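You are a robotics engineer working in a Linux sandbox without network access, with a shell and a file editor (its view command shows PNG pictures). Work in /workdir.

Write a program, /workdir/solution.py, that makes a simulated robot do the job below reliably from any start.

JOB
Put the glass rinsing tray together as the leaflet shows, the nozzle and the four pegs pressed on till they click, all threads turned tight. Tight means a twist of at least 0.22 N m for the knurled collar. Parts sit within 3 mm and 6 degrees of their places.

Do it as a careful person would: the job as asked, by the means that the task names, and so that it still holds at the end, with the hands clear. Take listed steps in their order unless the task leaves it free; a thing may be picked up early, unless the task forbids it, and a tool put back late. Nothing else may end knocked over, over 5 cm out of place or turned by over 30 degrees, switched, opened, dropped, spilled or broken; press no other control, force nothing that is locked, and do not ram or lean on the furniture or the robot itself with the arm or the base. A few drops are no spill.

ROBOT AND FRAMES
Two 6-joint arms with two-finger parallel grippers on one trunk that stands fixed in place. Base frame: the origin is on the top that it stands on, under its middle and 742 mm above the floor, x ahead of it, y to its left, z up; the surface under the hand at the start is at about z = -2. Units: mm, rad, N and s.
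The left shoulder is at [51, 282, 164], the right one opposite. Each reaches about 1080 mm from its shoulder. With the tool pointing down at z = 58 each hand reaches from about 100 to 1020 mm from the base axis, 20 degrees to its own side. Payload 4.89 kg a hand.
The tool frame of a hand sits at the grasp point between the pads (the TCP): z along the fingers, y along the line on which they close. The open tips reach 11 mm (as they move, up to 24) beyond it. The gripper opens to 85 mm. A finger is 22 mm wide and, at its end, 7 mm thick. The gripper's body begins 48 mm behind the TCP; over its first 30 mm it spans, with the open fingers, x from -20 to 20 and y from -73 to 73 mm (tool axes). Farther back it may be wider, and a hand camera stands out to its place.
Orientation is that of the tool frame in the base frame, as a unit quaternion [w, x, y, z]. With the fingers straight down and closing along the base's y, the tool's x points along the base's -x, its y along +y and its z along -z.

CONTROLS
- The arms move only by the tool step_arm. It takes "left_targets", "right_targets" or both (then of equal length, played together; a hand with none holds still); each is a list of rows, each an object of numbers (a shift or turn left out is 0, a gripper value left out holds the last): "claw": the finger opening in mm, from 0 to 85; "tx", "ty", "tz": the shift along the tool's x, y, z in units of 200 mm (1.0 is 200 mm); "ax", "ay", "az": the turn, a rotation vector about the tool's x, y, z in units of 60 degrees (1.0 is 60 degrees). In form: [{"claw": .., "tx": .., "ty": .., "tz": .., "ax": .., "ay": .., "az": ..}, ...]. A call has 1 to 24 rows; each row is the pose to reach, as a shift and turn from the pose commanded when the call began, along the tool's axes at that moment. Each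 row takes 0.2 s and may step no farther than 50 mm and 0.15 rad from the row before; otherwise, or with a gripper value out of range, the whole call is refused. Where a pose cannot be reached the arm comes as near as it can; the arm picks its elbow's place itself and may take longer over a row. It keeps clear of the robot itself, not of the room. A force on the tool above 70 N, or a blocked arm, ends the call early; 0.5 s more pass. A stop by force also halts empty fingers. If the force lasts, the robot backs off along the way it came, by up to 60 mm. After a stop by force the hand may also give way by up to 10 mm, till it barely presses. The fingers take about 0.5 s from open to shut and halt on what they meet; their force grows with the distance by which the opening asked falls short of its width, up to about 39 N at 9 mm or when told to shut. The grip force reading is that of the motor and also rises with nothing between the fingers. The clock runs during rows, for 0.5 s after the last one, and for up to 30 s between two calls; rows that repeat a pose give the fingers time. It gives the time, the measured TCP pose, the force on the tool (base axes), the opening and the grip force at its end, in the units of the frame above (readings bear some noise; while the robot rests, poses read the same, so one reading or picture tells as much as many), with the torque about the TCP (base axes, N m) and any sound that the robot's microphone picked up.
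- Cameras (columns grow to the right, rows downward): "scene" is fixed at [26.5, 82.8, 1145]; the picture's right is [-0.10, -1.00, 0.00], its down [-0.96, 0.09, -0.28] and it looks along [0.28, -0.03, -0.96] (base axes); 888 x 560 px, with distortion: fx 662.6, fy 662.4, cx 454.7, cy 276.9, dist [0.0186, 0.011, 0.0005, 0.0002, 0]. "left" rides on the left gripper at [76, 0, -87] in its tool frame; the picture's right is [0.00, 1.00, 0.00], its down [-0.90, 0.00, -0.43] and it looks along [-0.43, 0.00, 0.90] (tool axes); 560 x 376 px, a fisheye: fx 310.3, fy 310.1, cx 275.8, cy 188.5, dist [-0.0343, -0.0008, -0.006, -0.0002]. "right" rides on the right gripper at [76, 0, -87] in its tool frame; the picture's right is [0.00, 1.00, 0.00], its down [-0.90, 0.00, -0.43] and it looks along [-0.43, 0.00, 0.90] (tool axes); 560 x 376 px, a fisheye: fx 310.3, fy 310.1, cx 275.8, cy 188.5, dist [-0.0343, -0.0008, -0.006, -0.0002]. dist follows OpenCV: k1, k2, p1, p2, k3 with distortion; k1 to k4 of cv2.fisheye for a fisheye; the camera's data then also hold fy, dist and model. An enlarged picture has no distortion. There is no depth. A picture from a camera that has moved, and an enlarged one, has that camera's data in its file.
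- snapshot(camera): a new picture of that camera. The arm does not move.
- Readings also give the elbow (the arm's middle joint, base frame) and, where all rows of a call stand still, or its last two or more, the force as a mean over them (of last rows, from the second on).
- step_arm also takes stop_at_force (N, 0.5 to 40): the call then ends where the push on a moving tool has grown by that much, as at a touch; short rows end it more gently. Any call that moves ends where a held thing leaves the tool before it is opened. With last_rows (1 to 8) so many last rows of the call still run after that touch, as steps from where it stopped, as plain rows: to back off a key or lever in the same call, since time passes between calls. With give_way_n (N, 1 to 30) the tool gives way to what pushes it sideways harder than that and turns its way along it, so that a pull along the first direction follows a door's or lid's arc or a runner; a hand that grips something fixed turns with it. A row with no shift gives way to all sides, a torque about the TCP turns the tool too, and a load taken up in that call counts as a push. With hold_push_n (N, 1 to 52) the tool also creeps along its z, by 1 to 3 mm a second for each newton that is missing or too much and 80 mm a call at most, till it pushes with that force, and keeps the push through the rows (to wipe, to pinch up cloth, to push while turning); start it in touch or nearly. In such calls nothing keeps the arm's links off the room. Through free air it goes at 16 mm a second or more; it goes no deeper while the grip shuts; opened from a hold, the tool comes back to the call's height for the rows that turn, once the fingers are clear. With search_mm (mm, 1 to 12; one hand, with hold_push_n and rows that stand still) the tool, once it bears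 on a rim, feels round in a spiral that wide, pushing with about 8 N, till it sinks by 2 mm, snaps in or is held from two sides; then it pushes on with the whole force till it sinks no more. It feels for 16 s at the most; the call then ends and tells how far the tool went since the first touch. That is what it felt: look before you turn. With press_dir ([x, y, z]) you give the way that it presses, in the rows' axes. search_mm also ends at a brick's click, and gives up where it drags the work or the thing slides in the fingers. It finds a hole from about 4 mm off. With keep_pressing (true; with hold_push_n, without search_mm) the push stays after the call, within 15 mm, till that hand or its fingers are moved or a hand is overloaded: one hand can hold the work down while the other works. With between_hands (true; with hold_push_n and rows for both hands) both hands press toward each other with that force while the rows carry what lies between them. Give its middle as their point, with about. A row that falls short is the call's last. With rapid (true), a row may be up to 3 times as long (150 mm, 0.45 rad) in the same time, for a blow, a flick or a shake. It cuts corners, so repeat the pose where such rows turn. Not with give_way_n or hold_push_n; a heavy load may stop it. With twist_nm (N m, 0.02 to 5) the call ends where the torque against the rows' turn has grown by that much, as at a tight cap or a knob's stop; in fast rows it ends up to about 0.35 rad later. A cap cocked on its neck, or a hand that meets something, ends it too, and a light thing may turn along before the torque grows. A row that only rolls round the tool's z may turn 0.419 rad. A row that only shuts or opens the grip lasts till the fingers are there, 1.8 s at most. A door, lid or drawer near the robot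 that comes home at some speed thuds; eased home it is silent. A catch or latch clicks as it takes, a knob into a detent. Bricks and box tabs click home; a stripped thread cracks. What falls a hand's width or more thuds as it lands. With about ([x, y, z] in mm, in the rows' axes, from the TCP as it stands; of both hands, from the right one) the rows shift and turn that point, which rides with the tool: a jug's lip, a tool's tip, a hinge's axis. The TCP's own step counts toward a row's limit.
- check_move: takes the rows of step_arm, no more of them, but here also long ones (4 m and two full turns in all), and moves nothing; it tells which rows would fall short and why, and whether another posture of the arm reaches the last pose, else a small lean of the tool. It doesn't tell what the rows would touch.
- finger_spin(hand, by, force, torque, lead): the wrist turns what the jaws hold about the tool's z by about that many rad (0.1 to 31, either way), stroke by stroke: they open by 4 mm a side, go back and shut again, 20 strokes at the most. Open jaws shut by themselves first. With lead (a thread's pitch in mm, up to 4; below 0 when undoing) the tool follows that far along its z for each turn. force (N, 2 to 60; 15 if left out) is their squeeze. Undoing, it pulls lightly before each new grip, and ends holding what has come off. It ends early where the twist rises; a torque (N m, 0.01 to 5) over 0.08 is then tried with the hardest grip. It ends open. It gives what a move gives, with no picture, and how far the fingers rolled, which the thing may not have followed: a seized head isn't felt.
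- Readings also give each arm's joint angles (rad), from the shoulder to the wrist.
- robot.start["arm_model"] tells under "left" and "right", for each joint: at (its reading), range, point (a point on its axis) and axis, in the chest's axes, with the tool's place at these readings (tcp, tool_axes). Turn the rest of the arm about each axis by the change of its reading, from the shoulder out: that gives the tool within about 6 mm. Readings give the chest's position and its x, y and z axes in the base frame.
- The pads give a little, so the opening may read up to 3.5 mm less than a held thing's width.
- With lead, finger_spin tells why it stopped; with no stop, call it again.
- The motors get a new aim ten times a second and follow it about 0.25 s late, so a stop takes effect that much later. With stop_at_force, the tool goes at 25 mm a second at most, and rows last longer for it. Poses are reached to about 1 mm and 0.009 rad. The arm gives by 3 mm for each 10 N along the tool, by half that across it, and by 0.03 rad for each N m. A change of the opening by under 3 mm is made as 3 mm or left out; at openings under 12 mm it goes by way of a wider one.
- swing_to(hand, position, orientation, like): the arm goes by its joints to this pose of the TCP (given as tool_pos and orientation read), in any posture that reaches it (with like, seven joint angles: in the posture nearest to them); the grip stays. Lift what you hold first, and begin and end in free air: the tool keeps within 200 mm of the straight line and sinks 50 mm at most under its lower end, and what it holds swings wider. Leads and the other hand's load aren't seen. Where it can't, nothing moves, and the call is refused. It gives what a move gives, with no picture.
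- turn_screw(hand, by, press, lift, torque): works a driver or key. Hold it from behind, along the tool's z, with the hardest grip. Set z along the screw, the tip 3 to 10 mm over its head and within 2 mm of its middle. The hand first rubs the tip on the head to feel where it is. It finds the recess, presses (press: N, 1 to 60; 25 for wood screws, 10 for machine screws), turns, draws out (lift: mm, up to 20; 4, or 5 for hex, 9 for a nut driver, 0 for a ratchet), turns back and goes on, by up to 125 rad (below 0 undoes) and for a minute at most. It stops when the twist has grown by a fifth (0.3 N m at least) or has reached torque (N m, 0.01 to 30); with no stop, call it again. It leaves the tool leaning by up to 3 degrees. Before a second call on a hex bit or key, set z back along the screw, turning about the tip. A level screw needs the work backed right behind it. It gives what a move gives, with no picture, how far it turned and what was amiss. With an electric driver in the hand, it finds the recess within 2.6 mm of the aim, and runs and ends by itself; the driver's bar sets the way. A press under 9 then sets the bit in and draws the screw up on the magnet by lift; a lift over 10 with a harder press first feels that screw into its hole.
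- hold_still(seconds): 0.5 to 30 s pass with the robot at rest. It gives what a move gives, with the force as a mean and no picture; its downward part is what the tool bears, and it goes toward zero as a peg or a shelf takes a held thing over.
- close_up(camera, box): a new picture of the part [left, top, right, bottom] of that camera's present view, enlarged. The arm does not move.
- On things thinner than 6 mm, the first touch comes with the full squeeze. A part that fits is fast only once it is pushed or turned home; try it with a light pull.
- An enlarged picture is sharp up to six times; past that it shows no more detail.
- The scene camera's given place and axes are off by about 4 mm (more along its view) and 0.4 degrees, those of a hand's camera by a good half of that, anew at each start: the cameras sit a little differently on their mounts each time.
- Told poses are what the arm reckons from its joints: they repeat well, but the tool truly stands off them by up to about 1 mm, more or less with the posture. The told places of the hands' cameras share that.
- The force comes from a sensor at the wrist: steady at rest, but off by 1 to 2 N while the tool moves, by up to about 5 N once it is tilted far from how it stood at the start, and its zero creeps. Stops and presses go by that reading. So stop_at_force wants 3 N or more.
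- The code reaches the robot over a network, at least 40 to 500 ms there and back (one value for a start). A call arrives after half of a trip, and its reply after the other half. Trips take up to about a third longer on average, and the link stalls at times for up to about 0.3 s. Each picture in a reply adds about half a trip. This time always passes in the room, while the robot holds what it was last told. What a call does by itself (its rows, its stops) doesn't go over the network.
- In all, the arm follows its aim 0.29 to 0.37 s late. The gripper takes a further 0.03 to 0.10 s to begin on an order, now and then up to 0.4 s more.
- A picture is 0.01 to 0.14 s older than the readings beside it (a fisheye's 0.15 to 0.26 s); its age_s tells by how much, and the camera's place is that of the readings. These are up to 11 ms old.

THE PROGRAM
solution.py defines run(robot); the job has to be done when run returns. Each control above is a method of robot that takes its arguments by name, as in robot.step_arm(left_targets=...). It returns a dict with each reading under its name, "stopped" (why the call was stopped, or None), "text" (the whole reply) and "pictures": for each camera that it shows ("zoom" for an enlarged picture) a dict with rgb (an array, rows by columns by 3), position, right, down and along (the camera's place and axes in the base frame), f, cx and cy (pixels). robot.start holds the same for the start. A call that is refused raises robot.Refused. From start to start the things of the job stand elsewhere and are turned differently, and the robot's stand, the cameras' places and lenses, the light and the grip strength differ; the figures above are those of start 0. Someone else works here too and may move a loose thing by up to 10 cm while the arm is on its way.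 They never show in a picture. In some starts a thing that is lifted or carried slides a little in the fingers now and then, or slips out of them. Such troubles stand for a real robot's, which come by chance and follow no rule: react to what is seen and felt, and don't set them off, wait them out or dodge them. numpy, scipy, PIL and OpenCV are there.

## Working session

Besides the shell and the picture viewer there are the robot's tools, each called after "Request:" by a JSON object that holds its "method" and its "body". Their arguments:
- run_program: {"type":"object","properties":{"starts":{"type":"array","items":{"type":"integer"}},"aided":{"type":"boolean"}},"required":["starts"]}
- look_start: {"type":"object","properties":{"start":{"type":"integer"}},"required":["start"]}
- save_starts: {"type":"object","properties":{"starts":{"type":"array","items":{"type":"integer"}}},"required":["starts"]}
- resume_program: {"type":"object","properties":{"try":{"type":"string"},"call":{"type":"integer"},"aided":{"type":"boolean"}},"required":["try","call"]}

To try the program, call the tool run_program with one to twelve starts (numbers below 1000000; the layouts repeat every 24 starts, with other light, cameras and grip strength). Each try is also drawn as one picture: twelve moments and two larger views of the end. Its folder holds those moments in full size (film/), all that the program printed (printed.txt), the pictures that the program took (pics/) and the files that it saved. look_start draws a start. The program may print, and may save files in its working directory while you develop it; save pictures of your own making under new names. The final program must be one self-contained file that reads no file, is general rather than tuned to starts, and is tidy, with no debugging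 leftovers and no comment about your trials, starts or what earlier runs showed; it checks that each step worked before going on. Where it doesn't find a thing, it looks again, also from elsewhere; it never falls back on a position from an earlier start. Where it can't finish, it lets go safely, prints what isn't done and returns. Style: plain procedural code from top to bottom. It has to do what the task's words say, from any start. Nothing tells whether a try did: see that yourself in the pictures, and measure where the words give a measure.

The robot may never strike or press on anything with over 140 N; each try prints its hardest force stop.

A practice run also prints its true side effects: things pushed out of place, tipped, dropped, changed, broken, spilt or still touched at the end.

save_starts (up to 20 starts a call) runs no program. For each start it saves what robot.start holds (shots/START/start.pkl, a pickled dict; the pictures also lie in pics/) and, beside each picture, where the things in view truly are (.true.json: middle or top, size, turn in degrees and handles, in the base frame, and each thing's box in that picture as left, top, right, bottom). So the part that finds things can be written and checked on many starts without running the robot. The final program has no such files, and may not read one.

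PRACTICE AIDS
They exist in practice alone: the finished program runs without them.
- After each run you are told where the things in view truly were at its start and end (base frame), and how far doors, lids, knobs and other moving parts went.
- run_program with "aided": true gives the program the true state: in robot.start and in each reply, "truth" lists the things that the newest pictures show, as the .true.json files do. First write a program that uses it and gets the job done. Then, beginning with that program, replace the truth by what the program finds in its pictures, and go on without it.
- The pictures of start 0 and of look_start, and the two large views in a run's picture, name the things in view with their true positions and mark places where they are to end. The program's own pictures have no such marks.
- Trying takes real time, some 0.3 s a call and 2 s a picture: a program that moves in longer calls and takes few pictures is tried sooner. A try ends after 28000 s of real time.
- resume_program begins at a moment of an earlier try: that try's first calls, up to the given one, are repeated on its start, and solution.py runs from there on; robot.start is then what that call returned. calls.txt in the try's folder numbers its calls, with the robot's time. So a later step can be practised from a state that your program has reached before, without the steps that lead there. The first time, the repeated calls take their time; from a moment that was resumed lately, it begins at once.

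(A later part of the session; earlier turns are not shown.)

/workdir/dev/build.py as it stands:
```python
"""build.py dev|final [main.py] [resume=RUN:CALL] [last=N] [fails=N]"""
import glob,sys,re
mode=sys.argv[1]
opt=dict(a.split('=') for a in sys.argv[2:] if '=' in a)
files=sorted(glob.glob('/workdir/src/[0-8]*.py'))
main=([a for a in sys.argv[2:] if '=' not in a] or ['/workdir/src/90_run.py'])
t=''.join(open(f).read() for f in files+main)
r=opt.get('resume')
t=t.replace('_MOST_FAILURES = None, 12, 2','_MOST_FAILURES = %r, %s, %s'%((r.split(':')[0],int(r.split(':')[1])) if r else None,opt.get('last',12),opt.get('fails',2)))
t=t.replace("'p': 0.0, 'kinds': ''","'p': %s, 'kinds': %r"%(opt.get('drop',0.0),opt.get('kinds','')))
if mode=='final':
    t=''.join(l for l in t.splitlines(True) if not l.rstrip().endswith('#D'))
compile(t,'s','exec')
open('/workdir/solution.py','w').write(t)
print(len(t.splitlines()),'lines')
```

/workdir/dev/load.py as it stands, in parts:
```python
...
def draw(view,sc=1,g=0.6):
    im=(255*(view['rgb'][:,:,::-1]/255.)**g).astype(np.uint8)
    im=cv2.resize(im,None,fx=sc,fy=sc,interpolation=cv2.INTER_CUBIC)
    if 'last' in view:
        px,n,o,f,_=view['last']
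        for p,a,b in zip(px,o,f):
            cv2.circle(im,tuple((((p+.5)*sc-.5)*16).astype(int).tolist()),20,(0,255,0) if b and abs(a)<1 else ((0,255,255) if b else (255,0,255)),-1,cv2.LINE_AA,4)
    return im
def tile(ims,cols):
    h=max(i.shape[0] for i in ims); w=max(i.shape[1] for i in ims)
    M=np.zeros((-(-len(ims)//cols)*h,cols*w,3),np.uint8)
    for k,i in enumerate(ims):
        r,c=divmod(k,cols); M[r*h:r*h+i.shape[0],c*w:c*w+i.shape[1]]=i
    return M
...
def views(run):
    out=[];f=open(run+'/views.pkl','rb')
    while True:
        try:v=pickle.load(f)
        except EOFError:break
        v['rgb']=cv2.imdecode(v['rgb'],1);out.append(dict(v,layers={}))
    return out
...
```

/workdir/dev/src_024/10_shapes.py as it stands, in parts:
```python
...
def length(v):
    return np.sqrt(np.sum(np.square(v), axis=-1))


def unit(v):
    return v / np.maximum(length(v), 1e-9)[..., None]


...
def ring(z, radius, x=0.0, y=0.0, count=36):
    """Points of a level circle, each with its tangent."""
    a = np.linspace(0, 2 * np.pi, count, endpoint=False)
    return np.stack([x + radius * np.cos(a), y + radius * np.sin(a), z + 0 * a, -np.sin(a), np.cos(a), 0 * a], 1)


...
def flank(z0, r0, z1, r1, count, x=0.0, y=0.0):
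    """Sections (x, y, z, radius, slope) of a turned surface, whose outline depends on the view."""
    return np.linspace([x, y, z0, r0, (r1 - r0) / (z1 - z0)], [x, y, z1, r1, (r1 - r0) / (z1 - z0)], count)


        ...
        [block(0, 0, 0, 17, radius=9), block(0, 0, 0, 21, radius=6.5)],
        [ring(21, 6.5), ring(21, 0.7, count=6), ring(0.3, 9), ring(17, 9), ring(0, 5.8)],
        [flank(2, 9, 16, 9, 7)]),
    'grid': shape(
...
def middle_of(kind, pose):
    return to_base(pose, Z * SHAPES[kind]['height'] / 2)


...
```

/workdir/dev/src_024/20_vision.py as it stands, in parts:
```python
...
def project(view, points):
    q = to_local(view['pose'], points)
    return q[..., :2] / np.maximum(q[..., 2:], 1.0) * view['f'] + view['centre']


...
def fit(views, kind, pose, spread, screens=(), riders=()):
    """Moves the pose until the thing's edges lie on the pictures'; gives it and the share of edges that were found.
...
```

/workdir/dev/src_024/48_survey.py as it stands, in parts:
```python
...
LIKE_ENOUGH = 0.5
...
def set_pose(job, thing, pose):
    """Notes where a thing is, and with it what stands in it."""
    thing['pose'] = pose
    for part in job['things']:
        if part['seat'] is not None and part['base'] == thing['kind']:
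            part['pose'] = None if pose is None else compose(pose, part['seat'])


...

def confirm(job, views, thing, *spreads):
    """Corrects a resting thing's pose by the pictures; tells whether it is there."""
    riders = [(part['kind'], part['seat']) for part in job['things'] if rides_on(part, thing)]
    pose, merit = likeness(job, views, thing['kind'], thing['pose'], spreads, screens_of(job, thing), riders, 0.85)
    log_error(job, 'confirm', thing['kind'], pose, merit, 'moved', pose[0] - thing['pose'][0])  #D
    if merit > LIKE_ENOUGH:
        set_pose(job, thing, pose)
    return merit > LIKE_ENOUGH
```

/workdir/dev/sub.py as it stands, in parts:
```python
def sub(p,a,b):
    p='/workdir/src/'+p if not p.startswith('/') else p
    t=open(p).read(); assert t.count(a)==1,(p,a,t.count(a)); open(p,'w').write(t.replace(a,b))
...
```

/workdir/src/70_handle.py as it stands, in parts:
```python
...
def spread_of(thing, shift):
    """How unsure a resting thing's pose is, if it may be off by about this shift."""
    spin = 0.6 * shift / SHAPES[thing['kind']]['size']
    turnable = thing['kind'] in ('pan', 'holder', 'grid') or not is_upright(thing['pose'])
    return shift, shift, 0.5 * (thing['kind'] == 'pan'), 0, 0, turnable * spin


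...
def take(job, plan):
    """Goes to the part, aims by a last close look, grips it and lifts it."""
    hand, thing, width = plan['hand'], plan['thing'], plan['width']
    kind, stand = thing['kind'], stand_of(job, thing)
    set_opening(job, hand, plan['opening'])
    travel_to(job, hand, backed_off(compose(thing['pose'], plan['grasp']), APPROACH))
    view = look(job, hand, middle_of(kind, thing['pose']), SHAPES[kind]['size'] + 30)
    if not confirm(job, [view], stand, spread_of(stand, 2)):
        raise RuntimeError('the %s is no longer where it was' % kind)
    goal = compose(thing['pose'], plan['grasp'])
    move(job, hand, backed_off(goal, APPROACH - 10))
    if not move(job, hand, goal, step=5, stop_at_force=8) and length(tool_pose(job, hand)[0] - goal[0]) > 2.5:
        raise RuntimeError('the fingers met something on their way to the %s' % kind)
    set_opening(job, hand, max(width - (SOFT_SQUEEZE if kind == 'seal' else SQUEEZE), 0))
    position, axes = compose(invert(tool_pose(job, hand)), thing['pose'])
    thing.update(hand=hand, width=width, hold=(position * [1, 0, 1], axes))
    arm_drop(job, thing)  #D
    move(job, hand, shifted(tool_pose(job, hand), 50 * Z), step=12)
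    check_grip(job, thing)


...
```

```bash
cd /workdir && cat src/20_vision.py; cat /tmp/c.py
```

```text
# ---------------------------------------------------------------- fitting shapes to pictures
# A view is an enlarged picture with its camera's pose; its axes are right, down and along.

def project(view, points):
    q = to_local(view['pose'], points)
    return q[..., :2] / np.maximum(q[..., 2:], 1.0) * view['f'] + view['centre']


def on_level(view, pixels, z):
    """Where the rays through these pixels meet the height z."""
    eye, axes = view['pose']
    flat = (np.asarray(pixels, float) - view['centre']) / view['f']
    rays = np.concatenate([flat, np.ones_like(flat[..., :1])], -1) @ axes.T
    return eye + rays * (z - eye[2]) / np.minimum(rays[..., 2:], -1e-3)


def in_picture(view, pixels, border=5):
    return np.all((pixels > border) & (pixels < np.array(view['rgb'].shape[1::-1]) - 1 - border), -1)


def sample(image, pixels):
    return cv2.remap(image, pixels.astype(np.float32), None, cv2.INTER_LINEAR)


def edge_field(rgb):
    """For each pixel, the cosine and sine of twice its edge's direction, weighted from 0 (grain) to 1 (clear edge)."""
    logs = cv2.GaussianBlur(np.log(rgb.astype(np.float32) + 14), (0, 0), 0.9)
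    gx, gy = cv2.Sobel(logs, cv2.CV_32F, 1, 0), cv2.Sobel(logs, cv2.CV_32F, 0, 1)
    xx, yy, xy = (gx * gx).sum(2), (gy * gy).sum(2), (gx * gy).sum(2)
    power = xx + yy
    grain = 6 * np.median(power[power > 0]) + 0.01 if power.any() else 1.0
    return np.dstack([xx - yy, 2 * xy]) / (power + np.float32(grain))[..., None]


def layers(view):
    """The images that are derived from the view's picture, made when they are first needed."""
    if 'field' not in view['layers']:
        view['layers'].update(field=edge_field(view['rgb']), smooth=cv2.GaussianBlur(np.float32(view['rgb']), (0, 0), 0.8))
    return view['layers']


def outline(view, kind, pose, screens):
    """The thing's edge points (own frame) that the view can show, and their normals in the picture.

    screens lists what else may hide them, as (pose, blocks).
    """
    form = SHAPES[kind]
    eye = to_local(pose, view['pose'][0])
    middle, radius, slope = form['flanks'][:, :3], form['flanks'][:, 3], form['flanks'][:, 4]
    to_eye = eye - middle
    cosine = (radius + slope * to_eye[:, 2]) / np.maximum(length(to_eye[:, :2]), 1e-6)
    rows = [form['edges']]
    for side in (-1, 1):
        a = np.arctan2(to_eye[:, 1], to_eye[:, 0]) + side * np.arccos(np.clip(cosine, -1, 1))
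        out = np.stack([np.cos(a), np.sin(a), 0 * a], 1)
        rows.append(np.hstack([middle + out * radius[:, None], Z + out * slope[:, None]])[np.abs(cosine) < 0.6])
    rows = np.vstack(rows)
    points = to_base(pose, rows[:, :3])
    pixels = project(view, points)
    along = unit(project(view, to_base(pose, rows[:, :3] + 0.01 * rows[:, 3:])) - pixels)
    shown = in_picture(view, pixels)
    rays = view['pose'][0] - points
    far = np.maximum(length(rays)[:, None] - np.arange(40, 150, 5), 110)
    distances = np.hstack([np.tile(np.geomspace(1.5, 110, 26), (len(rays), 1)), far])
    sight = points[:, None] + unit(rays)[:, None] * distances[..., None]
    shown[shown] = gap_to_obstacles(np.pad(sight[shown], ((0, 0), (0, 0), (0, 1))), screens, 1) > -0.7
    return rows[shown, :3], along[shown] @ [[0, -1], [1, 0]]


def outlines(views, parts, pose, screens):
    """For each view that shows parts (kind, seat) which move as one: the view, their edge points and the normals."""
    screens, seen = [(compose(pose, seat), SHAPES[kind]['blocks']) for kind, seat in parts] + list(screens), []
    for view in views:
        points, normals = zip(*(outline(view, kind, compose(pose, seat), screens + view['screens']) for kind, seat in parts))
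        if sum(map(len, points)) >= 20:
            seen.append((view, np.vstack([to_base(seat, own) for (_, seat), own in zip(parts, points)]), np.vstack(normals)))
    return seen


def nudged(pose, pivot, step):
    """The pose after a shift step[:3] and a turn step[3:] about the pivot."""
    spin = turn(step[3:])
    return pivot + spin @ (pose[0] - pivot) + step[:3], spin @ pose[1]


def pixel_slopes(view, pose, pivot, points):
    """The points' pixels, and how they move with each of the six ways of nudging the pose."""
    pixels = project(view, to_base(pose, points))
    moved = [project(view, to_base(nudged(pose, pivot, step), points)) for step in 1e-4 * np.eye(6)]
    return pixels, (np.stack(moved, -1) - pixels[..., None]) / 1e-4


def nearest_edges(view, pixels, normals):
    """For each pixel, how far along its normal the picture's edge lies, and whether there is one."""
    steps = np.arange(-3.5, 3.6, 0.5)
    profile = sample(layers(view)['smooth'], pixels[:, None] + normals[:, None] * steps[:, None])
    slope = length(profile[:, 2:] - profile[:, :-2])
    left, mid, right = slope[:, :-2], slope[:, 1:-1], slope[:, 2:]
    merit = np.where((mid >= left) & (mid > right), np.sqrt(mid) * np.exp(-steps[2:-2] ** 2 / 4), 0)
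    at = np.arange(len(pixels)), merit.argmax(1)
    bend = np.maximum(2 * mid[at] - left[at] - right[at], 1e-6)
    offset = steps[2:-2][at[1]] + np.clip(0.25 * (right[at] - left[at]) / bend, -0.25, 0.25)
    field = sample(layers(view)['field'], (pixels + normals * offset[:, None])[None])[0]
    return offset, (merit[at] > 0) & ((field * doubled(normals)).sum(1) > 0.25)


def doubled(normals):
    return np.stack([normals[..., 0] ** 2 - normals[..., 1] ** 2, 2 * normals[..., 0] * normals[..., 1]], -1)


def blurred_field(view, blur):
    """The picture's edge field, blurred over about that many pixels."""
    grade = int(np.clip(round(np.log(blur / 0.6) / np.log(1.4)), 0, 8))
    if grade not in layers(view):
        layers(view)[grade] = cv2.GaussianBlur(layers(view)['field'], (0, 0), 0.6 * 1.4 ** grade)
    return layers(view)[grade]


def rough_step(seen, pose, pivot, spread):
    """The nudge that lays the outlines roughly on the pictures' edges, found by ever finer tries."""
    motions = [pixel_slopes(view, pose, pivot, points) for view, points, _ in seen]
    blur = max(np.sqrt(np.square(slopes * spread).sum((1, 2)).mean()) for _, slopes in motions) / 5
    best, scale = np.zeros((1, 6)), 1.0
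    while scale * blur > 0.25:
        tries = np.vstack([best, best[np.arange(600) % len(best)] + RANDOM.normal(size=(600, 6)) * spread * scale])
        merit = sum((sample(blurred_field(view, scale * blur), pixels + np.moveaxis(slopes @ tries.T, 2, 0))
                     * doubled(normals)).sum((1, 2)) for (view, _, normals), (pixels, slopes) in zip(seen, motions))
        best, scale = tries[np.argsort(-merit)[:12]], scale * 0.55
    return best[0]


def fit(views, kind, pose, spread, screens=(), riders=()):
    """Moves the pose until the thing's edges lie on the pictures'; gives it and the share of edges that were found.

    spread is how unsure the pose is: three shifts and three turns in the axes that the poses are given in.
    riders are the parts (kind, seat) that are fast on the thing.
    """
    parts, spread, pivot = [(kind, upright(0, 0, 0)), *riders], np.array(spread, float), middle_of(kind, pose)
    seen = outlines(views, parts, pose, screens)
    if not seen:
        return pose, 0.0
    step = rough_step(seen, pose, pivot, spread)
    seen = outlines(views, parts, nudged(pose, pivot, step), screens)
    for _ in range(6):
        stiffness, pull, hits = np.eye(6), -step / np.maximum(spread, 1e-9), []
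        for view, points, normals in seen:
            pixels, slopes = pixel_slopes(view, nudged(pose, pivot, step), pivot + step[:3], points)
            offset, found = nearest_edges(view, pixels, normals)
            weight, a = found / (1 + (offset / 0.7) ** 2), np.einsum('ni,nij->nj', normals, slopes) * spread
            stiffness, pull = stiffness + a.T @ (a * weight[:, None]), pull + a.T @ (weight * offset)
            hits += list(found & (np.abs(offset) < max(1.2, 0.25 * view['f'] / length(pivot - view['pose'][0]))))
            view['last'] = (pixels, normals, offset, found, points)  #D
        step = step + spread * np.linalg.solve(stiffness, pull)
    return nudged(pose, pivot, step), float(np.sum(hits) / max(len(hits), 40 * len(views)))
exec(open('/workdir/dev/load.py').read())
C={}
def P(p,ax):
    z=unit(np.array(ax,float));x=unit(np.cross([.3,.5,.8],z));return np.array(p,float),np.stack([x,np.cross(z,x),z],1)
cases=[(54,81,P([661.5,-124.2,18.5],[0,0,-1])),(54,83,P([661.5,-124.2,18.5],[0,0,-1])),(54,202,P([661.5,-124.2,18.5],[0,0,-1])),(54,205,P([661.5,-124.2,18.5],[0,0,-1])),
(51,77,P([255.8,-539.3,11.9],[-.05,1,0])),(51,78,P([255.8,-539.3,11.9],[-.05,1,0])),(51,79,P([255.8,-539.3,11.9],[-.05,1,0])),(51,82,P([255.8,-539.3,11.9],[-.05,1,0])),
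(51,92,P([553,-465.4,11.9],[.015,1,0])),(48,135,P([439.73,436.06,13.64],[-0.865,-0.501,0])),(48,136,P([439.73,436.06,13.64],[-0.865,-0.501,0])),(48,269,P([335.08,74.52,47.82],[-0.973,-0.176,-0.148]))]
ims=[]
for s,n,p in cases:
    if s not in C: C[s]=views('/workdir/runs/022_start%d'%s)
    v=C[s][n-1];p,sh=fit([v],'collar',p,(.7,.7,.3,0,0,.01))
    c=project(v,middle_of('collar',p));r=40*v['f']/length(p[0]-v['pose'][0]);sc=180/r
    im=draw(v,sc,0.8);im=cv2.getRectSubPix(im,(360,360),tuple((c*sc).tolist()));cv2.putText(im,'%d v%d %.2f'%(s,n,sh),(3,14),0,.5,(0,255,255));ims.append(im)
cv2.imwrite('/workdir/v/a.png',tile(ims,4))
```

```bash
cd /workdir && cat > /tmp/n.py <<'E'
exec(open('/workdir/dev/load.py').read())
import re
def P(p,ax):
    z=unit(np.array(ax,float));x=unit(np.cross([.3,.5,.8],z));return np.array(p,float),np.stack([x,np.cross(z,x),z],1)
V=views('/workdir/runs/024_start94')
A=P([474.4,123.1,3.2],[.13,-.99,0]);B=P([444,80.2,3.2],[.945,.328,0])
ims=[]
for n,p in [(73,A),(75,A),(77,A),(78,A),(80,B),(84,B),(85,B),(88,B),(91,B),(94,B),(70,P([441,190.4,-6],[0,0,1])),(71,P([441,190.4,-6],[0,0,1]))]:
    v=V[n-1];p,sh=fit([v],'nozzle',p,(.7,.7,.3,0,0,.01))
    c=project(v,middle_of('nozzle',p));r=19*v['f']/length(p[0]-v['pose'][0]);sc=180/r
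    im=draw(v,sc,0.8);im=cv2.getRectSubPix(im,(360,360),tuple((c*sc).tolist()));cv2.putText(im,'v%d %.2f'%(n,sh),(3,14),0,.5,(0,255,255));ims.append(im)
cv2.imwrite('/workdir/v/a.png',tile(ims,4))
E
OMP_NUM_THREADS=1 python3 /tmp/n.py
```

```text
(no output)
```

View /workdir/v/a.png

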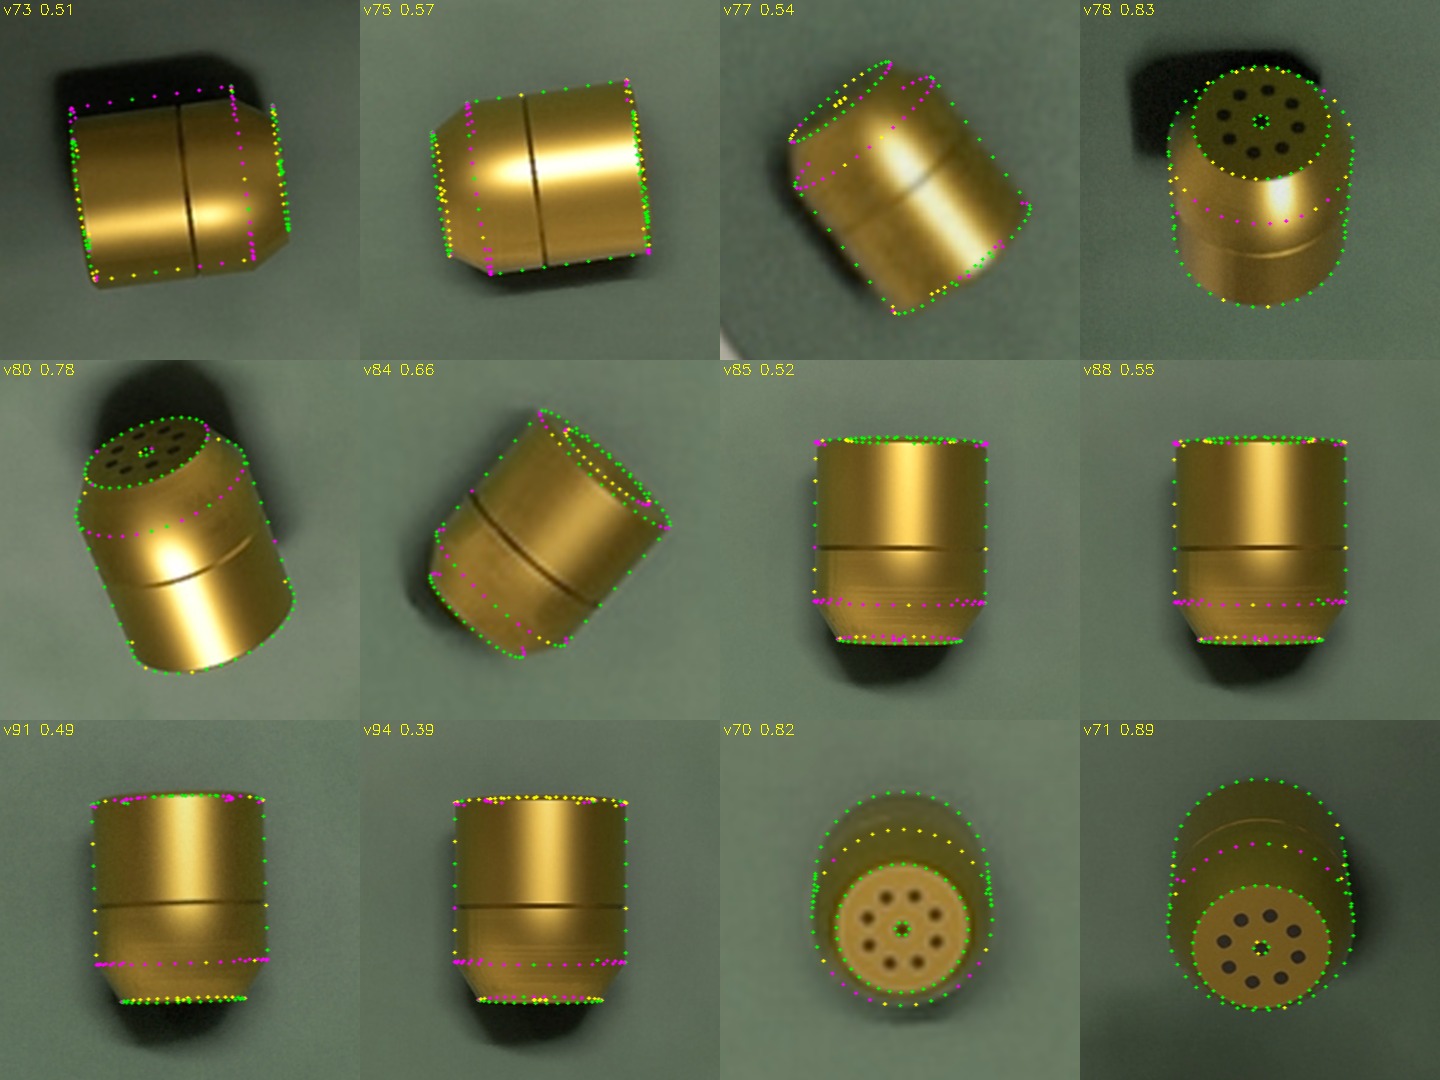

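```bash
cd /workdir && cat > /tmp/p.py <<'E'
exec(open('/workdir/dev/sub.py').read())
sub('10_shapes.py','''        [ring(21, 6.5), ring(21, 0.7, count=6), ring(0.3, 9), ring(17, 9), ring(0, 5.8)],
        [flank(2, 9, 16, 9, 7)]),''','''        [ring(21, 6.5), ring(21, 0.7, count=6), ring(0.1, 9), ring(17, 9, count=16), ring(0, 5.8, count=20)],
        [flank(1, 9, 16, 9, 14), flank(17.6, 8.6, 20.4, 6.9, 5)]),''')
sub('48_survey.py','''def confirm(job, views, thing, *spreads):''','''def confirm(job, views, thing, *spreads, least=LIKE_ENOUGH):''')
sub('48_survey.py','''    if merit > LIKE_ENOUGH:
        set_pose(job, thing, pose)
    return merit > LIKE_ENOUGH''','''    if merit > least:
        set_pose(job, thing, pose)
    return merit > least''')
sub('70_handle.py','''stand, spread_of(stand, 2)):''','''stand, spread_of(stand, 2), least=0.35 if job['failures'] > 1 else LIKE_ENOUGH):''')
E
python3 /tmp/p.py; OMP_NUM_THREADS=1 python3 /tmp/n.py; cat dev/ex_test.py | head -30; OMP_NUM_THREADS=1 timeout 550 python3 dev/ex_test.py '02[2-4]' nozzle 2>&1 | cut -c1-200
```

```text
"""Replays the recorded examine looks offline."""
exec(open('/workdir/dev/load.py').read())
import re,time,os
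from multiprocessing import Pool
cv2.setNumThreads(1)
def one(run):
    L=open(run+'/log.txt').read().split('\n');V=None;out=[]
    for l in L:
        m=re.match(r'\[(\d+) v(\d+) \d+s\] examined (\w+)',l)
        if not m or (KIND and m[3] not in KIND): continue
        if ONLY and m[2] not in ONLY: continue
        V=V or views(run);n,v,k=int(m[1]),int(m[2]),m[3]
        js=[int(f.split('_')[-1][:-4]) for f in glob.glob(run+'/job_*.pkl')]
        job=pickle.load(open(run+'/job_%d.pkl'%max(j for j in js if j<=n),'rb'))
        W=V[v-3:v];T=[t for t in W[-1]['truth'] or [] if NAMES.get(t['name'])==k]
        allT=truths(V[max(v-8,0):v])
        for t in job['things']: 
            if t['hand']: t.update(hand=None,pose=None,seat=None,base=None)
        mine=[t for t in job['things'] if t['kind']==k and not t['fast']]
        if k in('peg','grid'):
            for t in mine:
                if t['pose'] is not None and not any(length(middle_of(k,t['pose'])-x['centre'])<6 for x in T): t['pose']=None
        else: mine[0].update(pose=None,seat=None,base=None)
        th=next((t for t in mine if t['pose'] is None),None)
        if th is None: continue
        t0=time.time();mid=np.array(eval(re.search(r'examined \w+ (\[.*?\])',l)[1]));S=[s for s in sightings(job,W,th,True) if length((middle_of(k,s['pose'])-mid)[:2])<50]
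        def err(s):
            if not T: return 999,999,0
            t=min(T,key=lambda t:length(middle_of(k,s['pose'])-t['centre']));return length(middle_of(k,s['pose'])-t['centre']),abs(tilt_of(s['pose'])-t['tilt']),t['tilt']
        S.sort(key=lambda s:-s['merit'])
022_51 v116 nozzle good 0.90F d0.8 a0 t0 | bad 0.63F d0.8 a180 t0 7s
022_73 v89 nozzle good 0.91F d0.5 a0 t0 | bad 0.72F d0.2 a180 t0 6s
024_78 v94 nozzle good 0.93F d0.5 a0 t0 | bad 0.63F d0.3 a180 t0 6s
024_94 v75 nozzle good 0.66F d0.9 a1 t89 | bad 0.37F d4.4 a1 t89 6s
024_94 v82 nozzle good 0.74F d0.4 a1 t89 | bad 0.39F d7.8 a91 t89 6s
```

View /workdir/v/a.png

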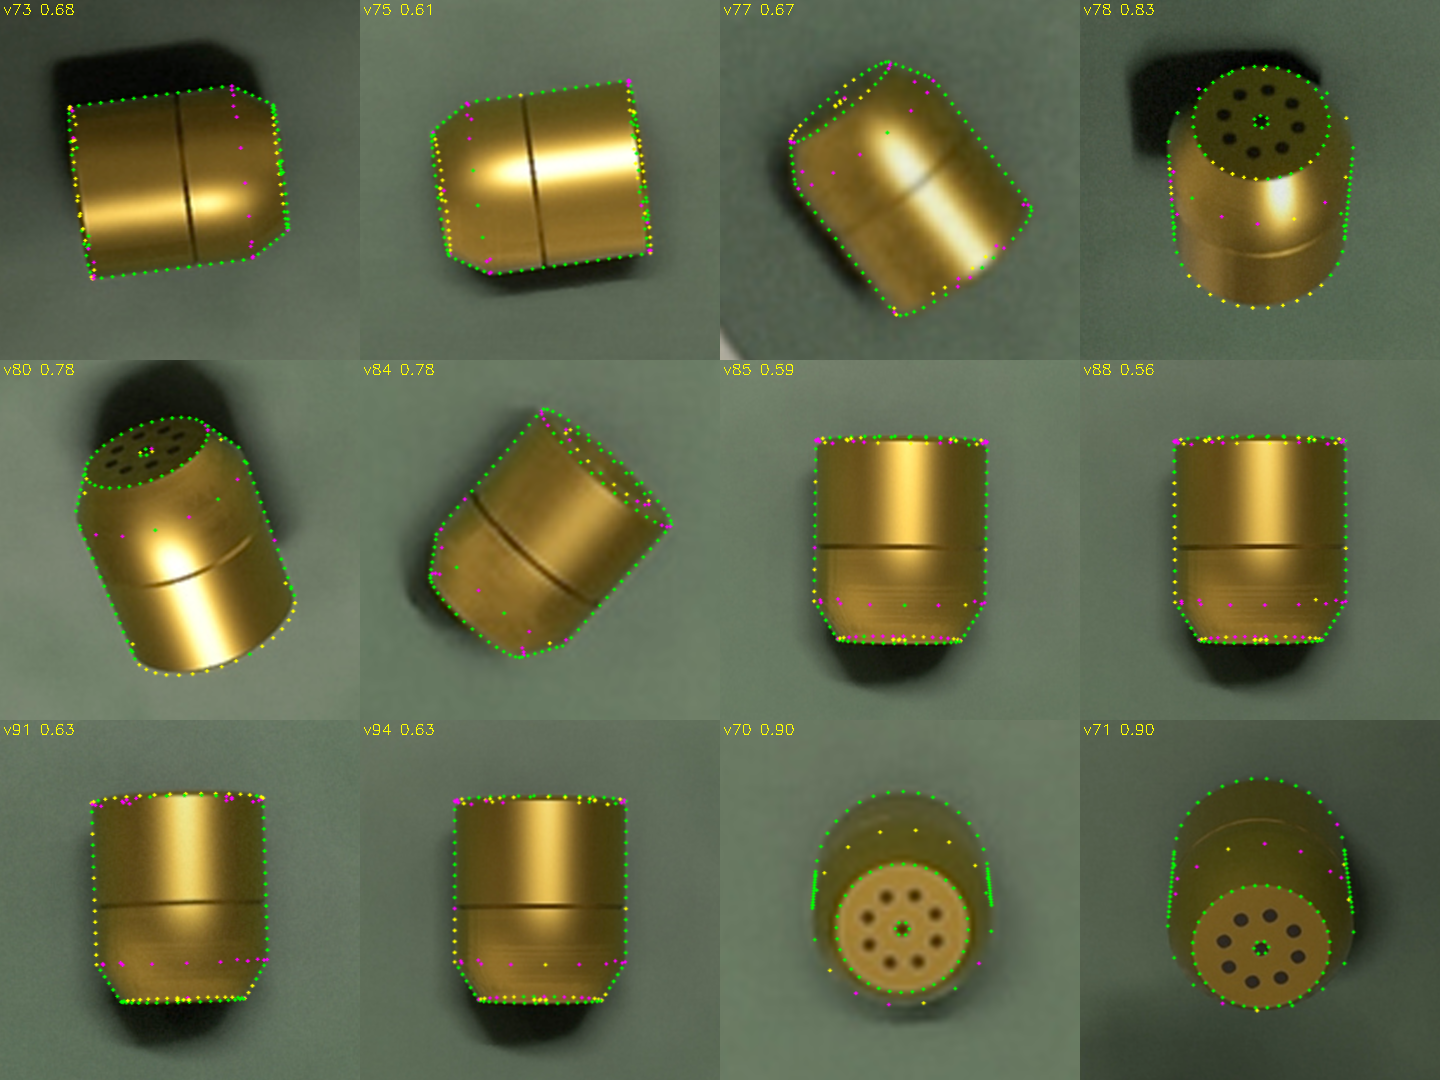

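```bash
cd /workdir && sed -i 's/ring(0.1, 9), ring(17, 9, count=16), ring(0, 5.8, count=20)/ring(0.35, 9), ring(17, 9, count=16), ring(0, 5.8, count=28)/' src/10_shapes.py && sed -i "s/;ims.append(im)/;ims.append(im);print(n,round(sh,2),end='; ')/" /tmp/n.py && OMP_NUM_THREADS=1 python3 /tmp/n.py; python3 dev/build.py dev fails=8 drop=0.9 kinds=nozzle
```

```text
73 0.66; 75 0.67; 77 0.69; 78 0.88; 80 0.89; 84 0.75; 85 0.62; 88 0.58; 91 0.63; 94 0.61; 70 0.9; 71 0.93; 1762 lines
```

Request:
{"method": "run_program", "body": {"starts": [109,114,118,101,98,111,116,133], "aided": true}}

```text
start 109: the program ran to its end; ended at 20 s after 16 calls; force stops 0; side effects: none; picture: runs/025_start109/film.png
truly, at the start (base frame, mm): rinser pan middle [159.0, 187.0, 27.0], turned 1.0 degrees; drain strainer middle [510.0, 338.0, 10.0], turned -14.0 degrees; valve stem middle [422.0, -338.0, 42.0], turned -114.0 degrees; red seal middle [131.0, -25.0, 4.0], turned -150.0 degrees; black rinser star middle [181.0, -257.0, 7.0], turned -41.0 degrees; drip grid middle [417.0, 159.0, 23.0], turned -13.0 degrees; drip grid middle [326.0, 435.0, 23.0], turned 82.0 degrees; knurled collar middle [620.0, -283.0, 12.0], turned 146.0 degrees; spray nozzle middle [526.0, 279.0, 10.0], turned -24.0 degrees; blue glass peg middle [389.0, -388.0, 10.0], turned -179.0 degrees; blue glass peg middle [331.0, -299.0, 10.0], turned 140.0 degrees; blue glass peg middle [461.0, -216.0, 10.0], turned -7.0 degrees; blue glass peg middle [531.0, -104.0, 11.0], turned 97.0 degrees; leaflet middle [644.0, 39.0, 133.0], turned -83.0 degrees; stem holder middle [422.0, -338.0, 11.0], turned -114.0 degrees
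truly, at the end (base frame, mm): rinser pan middle [159.0, 187.0, 27.0], turned 1.0 degrees; drain strainer middle [510.0, 338.0, 10.0], turned -14.0 degrees; valve stem middle [422.0, -338.0, 42.0], turned -114.0 degrees; red seal middle [131.0, -25.0, 4.0], turned -150.0 degrees; black rinser star middle [181.0, -257.0, 7.0], turned -41.0 degrees; drip grid middle [417.0, 159.0, 23.0], turned -13.0 degrees; drip grid middle [326.0, 435.0, 23.0], turned 82.0 degrees; knurled collar middle [620.0, -283.0, 12.0], turned 146.0 degrees; spray nozzle middle [526.0, 279.0, 10.0], turned -24.0 degrees; blue glass peg middle [389.0, -388.0, 10.0], turned -179.0 degrees; blue glass peg middle [331.0, -299.0, 10.0], turned 140.0 degrees; blue glass peg middle [461.0, -216.0, 10.0], turned -7.0 degrees; blue glass peg middle [531.0, -104.0, 11.0], turned 97.0 degrees; leaflet middle [644.0, 39.0, 133.0], turned -83.0 degrees; stem holder middle [422.0, -338.0, 11.0], turned -114.0 degrees
At the stem: there is no clear way for the arm
At the stem: there is no clear way for the arm
At the stem: there is no clear way for the arm
At the stem: there is no clear way for the arm
At the stem: there is no clear way for the arm
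At the stem: there is no clear way for the arm
At the stem: there is no clear way for the arm
At the stem: there is no clear way for the arm
Not done: stem, strainer, seal, collar, star, nozzle, grid, grid, peg, peg, peg, peg
While taking the hands away: there is no clear way for the arm

start 114: the program ran to its end; ended at 15 s after 16 calls; force stops 0; side effects: none; picture: runs/025_start114/film.png
truly, at the start (base frame, mm): rinser pan middle [258.0, 149.0, 26.0], turned 78.0 degrees; drain strainer middle [426.0, 281.0, 9.0], turned 124.0 degrees; valve stem middle [397.0, -227.0, 41.0], turned -112.0 degrees; red seal middle [581.0, -106.0, 3.0], turned -148.0 degrees; black rinser star middle [176.0, -153.0, 5.0], turned -175.0 degrees; drip grid middle [493.0, 522.0, 21.0], turned -174.0 degrees; drip grid middle [270.0, 582.0, 21.0], turned 80.0 degrees; knurled collar middle [450.0, -26.0, 11.0], turned -180.0 degrees; spray nozzle middle [362.0, 394.0, 9.0], turned 74.0 degrees; blue glass peg middle [498.0, -271.0, 8.0], turned 176.0 degrees; blue glass peg middle [349.0, -143.0, 8.0], turned 167.0 degrees; blue glass peg middle [428.0, -145.0, 8.0], turned -105.0 degrees; blue glass peg middle [233.0, -254.0, 8.0], turned -104.0 degrees; leaflet middle [585.0, 188.0, 131.0], turned -85.0 degrees; stem holder middle [397.0, -227.0, 9.0], turned -112.0 degrees
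truly, at the end (base frame, mm): rinser pan middle [258.0, 149.0, 26.0], turned 78.0 degrees; drain strainer middle [426.0, 281.0, 9.0], turned 124.0 degrees; valve stem middle [397.0, -227.0, 41.0], turned -112.0 degrees; red seal middle [581.0, -106.0, 3.0], turned -148.0 degrees; black rinser star middle [176.0, -153.0, 5.0], turned -175.0 degrees; drip grid middle [493.0, 522.0, 21.0], turned -174.0 degrees; drip grid middle [270.0, 582.0, 21.0], turned 80.0 degrees; knurled collar middle [450.0, -26.0, 11.0], turned -180.0 degrees; spray nozzle middle [362.0, 394.0, 9.0], turned 74.0 degrees; blue glass peg middle [498.0, -271.0, 8.0], turned 176.0 degrees; blue glass peg middle [349.0, -143.0, 8.0], turned 167.0 degrees; blue glass peg middle [428.0, -145.0, 8.0], turned -105.0 degrees; blue glass peg middle [233.0, -254.0, 8.0], turned -104.0 degrees; leaflet middle [585.0, 188.0, 131.0], turned -85.0 degrees; stem holder middle [397.0, -227.0, 9.0], turned -112.0 degrees
At the stem: there is no clear way for the arm
At the stem: there is no clear way for the arm
At the stem: there is no clear way for the arm
At the stem: there is no clear way for the arm
At the stem: there is no clear way for the arm
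At the stem: there is no clear way for the arm
At the stem: there is no clear way for the arm
At the stem: there is no clear way for the arm
Not done: stem, strainer, seal, collar, star, nozzle, grid, grid, peg, peg, peg, peg
While taking the hands away: there is no clear way for the arm

start 118: the program ran to its end; ended at 21 s after 16 calls; force stops 0; side effects: none; picture: runs/025_start118/film.png
truly, at the start (base frame, mm): rinser pan middle [258.0, 8.0, 24.0], turned -65.0 degrees; drain strainer middle [389.0, 289.0, 7.0], turned 79.0 degrees; valve stem middle [341.0, -351.0, 39.0], turned -126.0 degrees; red seal middle [547.0, -241.0, 1.0], turned 25.0 degrees; black rinser star middle [319.0, -236.0, 3.0], turned -88.0 degrees; drip grid middle [226.0, 275.0, 19.0], turned -67.0 degrees; drip grid middle [460.0, 436.0, 19.0], turned 12.0 degrees; knurled collar middle [204.0, -404.0, 9.0], turned 90.0 degrees; spray nozzle middle [441.0, 190.0, 7.0], turned 161.0 degrees; blue glass peg middle [233.0, -212.0, 6.0], turned 166.0 degrees; blue glass peg middle [412.0, -450.0, 6.0], turned 113.0 degrees; blue glass peg middle [446.0, -240.0, 6.0], turned -61.0 degrees; blue glass peg middle [563.0, -319.0, 6.0], turned 77.0 degrees; leaflet middle [604.0, 30.0, 129.0], turned -86.0 degrees; stem holder middle [341.0, -351.0, 7.0], turned -126.0 degrees
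truly, at the end (base frame, mm): rinser pan middle [258.0, 8.0, 24.0], turned -65.0 degrees; drain strainer middle [389.0, 289.0, 7.0], turned 79.0 degrees; valve stem middle [341.0, -351.0, 39.0], turned -126.0 degrees; red seal middle [547.0, -241.0, 1.0], turned 25.0 degrees; black rinser star middle [319.0, -236.0, 3.0], turned -88.0 degrees; drip grid middle [226.0, 275.0, 19.0], turned -67.0 degrees; drip grid middle [460.0, 436.0, 19.0], turned 12.0 degrees; knurled collar middle [204.0, -404.0, 9.0], turned 90.0 degrees; spray nozzle middle [441.0, 190.0, 7.0], turned 161.0 degrees; blue glass peg middle [233.0, -212.0, 6.0], turned 166.0 degrees; blue glass peg middle [412.0, -450.0, 6.0], turned 113.0 degrees; blue glass peg middle [446.0, -240.0, 6.0], turned -61.0 degrees; blue glass peg middle [563.0, -319.0, 6.0], turned 77.0 degrees; leaflet middle [604.0, 30.0, 129.0], turned -86.0 degrees; stem holder middle [341.0, -351.0, 7.0], turned -126.0 degrees
At the stem: there is no clear way for the arm
At the stem: there is no clear way for the arm
At the stem: there is no clear way for the arm
At the stem: there is no clear way for the arm
At the stem: there is no clear way for the arm
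At the stem: there is no clear way for the arm
At the stem: there is no clear way for the arm
At the stem: there is no clear way for the arm
Not done: stem, strainer, seal, collar, star, nozzle, grid, grid, peg, peg, peg, peg
While taking the hands away: there is no clear way for the arm

start 101: the program ran to its end; ended at 17 s after 16 calls; force stops 0; side effects: none; picture: runs/025_start101/film.png
truly, at the start (base frame, mm): rinser pan middle [258.0, 49.0, 27.0], turned -15.0 degrees; drain strainer middle [470.0, 115.0, 10.0], turned -15.0 degrees; valve stem middle [410.0, -438.0, 42.0], turned -100.0 degrees; red seal middle [169.0, -109.0, 4.0], turned 139.0 degrees; black rinser star middle [349.0, -184.0, 7.0], turned 25.0 degrees; drip grid middle [310.0, 251.0, 23.0], turned -81.0 degrees; drip grid middle [315.0, 421.0, 23.0], turned 41.0 degrees; knurled collar middle [542.0, -283.0, 12.0], turned -84.0 degrees; spray nozzle middle [449.0, 386.0, 10.0], turned 165.0 degrees; blue glass peg middle [360.0, -313.0, 10.0], turned 42.0 degrees; blue glass peg middle [225.0, -237.0, 10.0], turned 32.0 degrees; blue glass peg middle [470.0, -283.0, 10.0], turned -137.0 degrees; blue glass peg middle [520.0, -412.0, 10.0], turned 22.0 degrees; leaflet middle [618.0, -9.0, 132.0], turned -88.0 degrees; stem holder middle [410.0, -438.0, 11.0], turned -100.0 degrees
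truly, at the end (base frame, mm): rinser pan middle [258.0, 49.0, 27.0], turned -15.0 degrees; drain strainer middle [470.0, 115.0, 10.0], turned -15.0 degrees; valve stem middle [410.0, -438.0, 42.0], turned -100.0 degrees; red seal middle [169.0, -109.0, 4.0], turned 139.0 degrees; black rinser star middle [349.0, -184.0, 7.0], turned 25.0 degrees; drip grid middle [310.0, 251.0, 23.0], turned -81.0 degrees; drip grid middle [315.0, 421.0, 23.0], turned 41.0 degrees; knurled collar middle [542.0, -283.0, 12.0], turned -84.0 degrees; spray nozzle middle [449.0, 386.0, 10.0], turned 165.0 degrees; blue glass peg middle [360.0, -313.0, 10.0], turned 42.0 degrees; blue glass peg middle [225.0, -237.0, 10.0], turned 32.0 degrees; blue glass peg middle [470.0, -283.0, 10.0], turned -137.0 degrees; blue glass peg middle [520.0, -412.0, 10.0], turned 22.0 degrees; leaflet middle [618.0, -9.0, 132.0], turned -88.0 degrees; stem holder middle [410.0, -438.0, 11.0], turned -100.0 degrees
At the stem: there is no clear way for the arm
At the stem: there is no clear way for the arm
At the stem: there is no clear way for the arm
At the stem: there is no clear way for the arm
At the stem: there is no clear way for the arm
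At the stem: there is no clear way for the arm
At the stem: there is no clear way for the arm
At the stem: there is no clear way for the arm
Not done: stem, strainer, seal, collar, star, nozzle, grid, grid, peg, peg, peg, peg
While taking the hands away: there is no clear way for the arm

start 98: the program ran to its end; ended at 18 s after 16 calls; force stops 0; side effects: none; picture: runs/025_start98/film.png
truly, at the start (base frame, mm): rinser pan middle [248.0, -12.0, 21.0], turned -85.0 degrees; drain strainer middle [428.0, 396.0, 4.0], turned 109.0 degrees; red seal middle [49.0, -99.0, -2.0], turned -94.0 degrees; black rinser star middle [213.0, -277.0, 1.0], turned 167.0 degrees; drip grid middle [260.0, 239.0, 17.0], turned -106.0 degrees; drip grid middle [268.0, 423.0, 17.0], turned 54.0 degrees; knurled collar middle [301.0, -382.0, 6.0], turned 37.0 degrees; spray nozzle middle [380.0, -62.0, 4.0], turned 88.0 degrees; blue glass peg middle [494.0, -369.0, 4.0], turned -173.0 degrees; blue glass peg middle [468.0, -258.0, 4.0], turned 123.0 degrees; blue glass peg middle [438.0, -473.0, 4.0], turned 170.0 degrees; blue glass peg middle [369.0, -245.0, 4.0], turned -95.0 degrees; leaflet middle [532.0, 63.0, 126.0], turned -74.0 degrees
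truly, at the end (base frame, mm): rinser pan middle [248.0, -12.0, 21.0], turned -85.0 degrees; drain strainer middle [428.0, 396.0, 4.0], turned 109.0 degrees; valve stem middle [218.0, -450.0, 36.0], turned -96.0 degrees; red seal middle [49.0, -99.0, -2.0], turned -94.0 degrees; black rinser star middle [213.0, -277.0, 1.0], turned 167.0 degrees; drip grid middle [260.0, 239.0, 17.0], turned -106.0 degrees; drip grid middle [268.0, 423.0, 17.0], turned 54.0 degrees; knurled collar middle [301.0, -382.0, 6.0], turned 37.0 degrees; spray nozzle middle [380.0, -62.0, 4.0], turned 88.0 degrees; blue glass peg middle [494.0, -369.0, 4.0], turned -173.0 degrees; blue glass peg middle [468.0, -258.0, 4.0], turned 123.0 degrees; blue glass peg middle [438.0, -473.0, 4.0], turned 170.0 degrees; blue glass peg middle [369.0, -245.0, 4.0], turned -95.0 degrees; leaflet middle [532.0, 63.0, 126.0], turned -74.0 degrees
At the stem: there is no clear way for the arm
At the stem: there is no clear way for the arm
At the stem: there is no clear way for the arm
At the stem: there is no clear way for the arm
At the stem: there is no clear way for the arm
At the stem: there is no clear way for the arm
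At the stem: there is no clear way for the arm
At the stem: there is no clear way for the arm
Not done: stem, strainer, seal, collar, star, nozzle, grid, grid, peg, peg, peg, peg
While taking the hands away: there is no clear way for the arm

start 111: the program ran to its end; ended at 15 s after 16 calls; force stops 0; side effects: none; picture: runs/025_start111/film.png
truly, at the start (base frame, mm): rinser pan middle [192.0, 141.0, 23.0], turned 0.0 degrees; drain strainer middle [149.0, 327.0, 6.0], turned 41.0 degrees; valve stem middle [330.0, -285.0, 38.0], turned -126.0 degrees; red seal middle [449.0, -423.0, 0.0], turned 78.0 degrees; black rinser star middle [139.0, -149.0, 2.0], turned 4.0 degrees; drip grid middle [293.0, 285.0, 18.0], turned -92.0 degrees; drip grid middle [321.0, 472.0, 18.0], turned 8.0 degrees; knurled collar middle [203.0, -347.0, 8.0], turned -152.0 degrees; spray nozzle middle [419.0, 387.0, 6.0], turned -44.0 degrees; blue glass peg middle [483.0, -311.0, 5.0], turned -8.0 degrees; blue glass peg middle [178.0, -244.0, 5.0], turned -86.0 degrees; blue glass peg middle [256.0, -84.0, 5.0], turned -99.0 degrees; blue glass peg middle [405.0, 72.0, 5.0], turned 112.0 degrees; leaflet middle [561.0, 83.0, 128.0], turned -92.0 degrees; stem holder middle [330.0, -285.0, 6.0], turned -126.0 degrees
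truly, at the end (base frame, mm): rinser pan middle [192.0, 141.0, 23.0], turned 0.0 degrees; drain strainer middle [149.0, 327.0, 6.0], turned 41.0 degrees; valve stem middle [330.0, -285.0, 38.0], turned -126.0 degrees; red seal middle [449.0, -423.0, 0.0], turned 78.0 degrees; black rinser star middle [139.0, -149.0, 2.0], turned 4.0 degrees; drip grid middle [293.0, 285.0, 18.0], turned -92.0 degrees; drip grid middle [321.0, 472.0, 18.0], turned 8.0 degrees; knurled collar middle [203.0, -347.0, 8.0], turned -152.0 degrees; spray nozzle middle [419.0, 387.0, 6.0], turned -44.0 degrees; blue glass peg middle [483.0, -311.0, 5.0], turned -8.0 degrees; blue glass peg middle [178.0, -244.0, 5.0], turned -86.0 degrees; blue glass peg middle [256.0, -84.0, 5.0], turned -99.0 degrees; blue glass peg middle [405.0, 72.0, 5.0], turned 112.0 degrees; leaflet middle [561.0, 83.0, 128.0], turned -92.0 degrees; stem holder middle [330.0, -285.0, 6.0], turned -126.0 degrees
At the stem: there is no clear way for the arm
At the stem: there is no clear way for the arm
At the stem: there is no clear way for the arm
At the stem: there is no clear way for the arm
At the stem: there is no clear way for the arm
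At the stem: there is no clear way for the arm
At the stem: there is no clear way for the arm
At the stem: there is no clear way for the arm
Not done: stem, strainer, seal, collar, star, nozzle, grid, grid, peg, peg, peg, peg
While taking the hands away: there is no clear way for the arm

start 116: the program ran to its end; ended at 16 s after 16 calls; force stops 0; side effects: none; picture: runs/025_start116/film.png
truly, at the start (base frame, mm): rinser pan middle [168.0, -65.0, 21.0], turned -87.0 degrees; drain strainer middle [309.0, 32.0, 4.0], turned -171.0 degrees; valve stem middle [361.0, -323.0, 36.0], turned -85.0 degrees; red seal middle [285.0, -295.0, -2.0], turned 95.0 degrees; black rinser star middle [470.0, -228.0, 1.0], turned -84.0 degrees; drip grid middle [81.0, 191.0, 17.0], turned 68.0 degrees; drip grid middle [312.0, 461.0, 17.0], turned 99.0 degrees; knurled collar middle [484.0, -402.0, 6.0], turned -65.0 degrees; spray nozzle middle [202.0, 204.0, 4.0], turned 12.0 degrees; blue glass peg middle [340.0, -76.0, 4.0], turned 22.0 degrees; blue glass peg middle [210.0, -486.0, 4.0], turned -162.0 degrees; blue glass peg middle [112.0, -308.0, 4.0], turned 178.0 degrees; blue glass peg middle [248.0, -368.0, 4.0], turned 160.0 degrees; leaflet middle [508.0, 88.0, 126.0], turned -84.0 degrees; stem holder middle [361.0, -323.0, 5.0], turned -85.0 degrees
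truly, at the end (base frame, mm): rinser pan middle [168.0, -65.0, 21.0], turned -87.0 degrees; drain strainer middle [309.0, 32.0, 4.0], turned -171.0 degrees; valve stem middle [361.0, -323.0, 36.0], turned -85.0 degrees; red seal middle [285.0, -295.0, -2.0], turned 95.0 degrees; black rinser star middle [470.0, -228.0, 1.0], turned -84.0 degrees; drip grid middle [81.0, 191.0, 17.0], turned 68.0 degrees; drip grid middle [312.0, 461.0, 17.0], turned 99.0 degrees; knurled collar middle [484.0, -402.0, 6.0], turned -65.0 degrees; spray nozzle middle [202.0, 204.0, 4.0], turned 12.0 degrees; blue glass peg middle [340.0, -76.0, 4.0], turned 22.0 degrees; blue glass peg middle [210.0, -486.0, 4.0], turned -162.0 degrees; blue glass peg middle [112.0, -308.0, 4.0], turned 178.0 degrees; blue glass peg middle [248.0, -368.0, 4.0], turned 160.0 degrees; leaflet middle [508.0, 88.0, 126.0], turned -84.0 degrees
At the stem: there is no clear way for the arm
At the stem: there is no clear way for the arm
At the stem: there is no clear way for the arm
At the stem: there is no clear way for the arm
At the stem: there is no clear way for the arm
At the stem: there is no clear way for the arm
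At the stem: there is no clear way for the arm
At the stem: there is no clear way for the arm
Not done: stem, strainer, seal, collar, star, nozzle, grid, grid, peg, peg, peg, peg
While taking the hands away: there is no clear way for the arm

start 133: the program ran to its end; ended at 17 s after 16 calls; force stops 0; side effects: none; picture: runs/025_start133/film.png
truly, at the start (base frame, mm): rinser pan middle [159.0, 187.0, 27.0], turned 1.0 degrees; drain strainer middle [510.0, 338.0, 10.0], turned -14.0 degrees; valve stem middle [422.0, -338.0, 42.0], turned -114.0 degrees; red seal middle [131.0, -25.0, 4.0], turned -150.0 degrees; black rinser star middle [181.0, -257.0, 7.0], turned -41.0 degrees; drip grid middle [417.0, 159.0, 23.0], turned -13.0 degrees; drip grid middle [326.0, 435.0, 23.0], turned 82.0 degrees; knurled collar middle [620.0, -283.0, 12.0], turned 146.0 degrees; spray nozzle middle [526.0, 279.0, 10.0], turned -24.0 degrees; blue glass peg middle [389.0, -388.0, 10.0], turned -179.0 degrees; blue glass peg middle [331.0, -299.0, 10.0], turned 140.0 degrees; blue glass peg middle [461.0, -216.0, 10.0], turned -7.0 degrees; blue glass peg middle [531.0, -104.0, 11.0], turned 97.0 degrees; leaflet middle [644.0, 39.0, 132.0], turned -83.0 degrees; stem holder middle [422.0, -338.0, 11.0], turned -114.0 degrees
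truly, at the end (base frame, mm): rinser pan middle [159.0, 187.0, 27.0], turned 1.0 degrees; drain strainer middle [510.0, 338.0, 10.0], turned -14.0 degrees; valve stem middle [422.0, -338.0, 42.0], turned -114.0 degrees; red seal middle [131.0, -25.0, 4.0], turned -150.0 degrees; black rinser star middle [181.0, -257.0, 7.0], turned -41.0 degrees; drip grid middle [417.0, 159.0, 23.0], turned -13.0 degrees; drip grid middle [326.0, 435.0, 23.0], turned 82.0 degrees; knurled collar middle [620.0, -283.0, 12.0], turned 146.0 degrees; spray nozzle middle [526.0, 279.0, 10.0], turned -24.0 degrees; blue glass peg middle [389.0, -388.0, 10.0], turned -179.0 degrees; blue glass peg middle [331.0, -299.0, 10.0], turned 140.0 degrees; blue glass peg middle [461.0, -216.0, 10.0], turned -7.0 degrees; blue glass peg middle [531.0, -104.0, 11.0], turned 97.0 degrees; leaflet middle [644.0, 39.0, 132.0], turned -83.0 degrees
At the stem: there is no clear way for the arm
At the stem: there is no clear way for the arm
At the stem: there is no clear way for the arm
At the stem: there is no clear way for the arm
At the stem: there is no clear way for the arm
At the stem: there is no clear way for the arm
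At the stem: there is no clear way for the arm
At the stem: there is no clear way for the arm
Not done: stem, strainer, seal, collar, star, nozzle, grid, grid, peg, peg, peg, peg
While taking the hands away: there is no clear way for the arm
```

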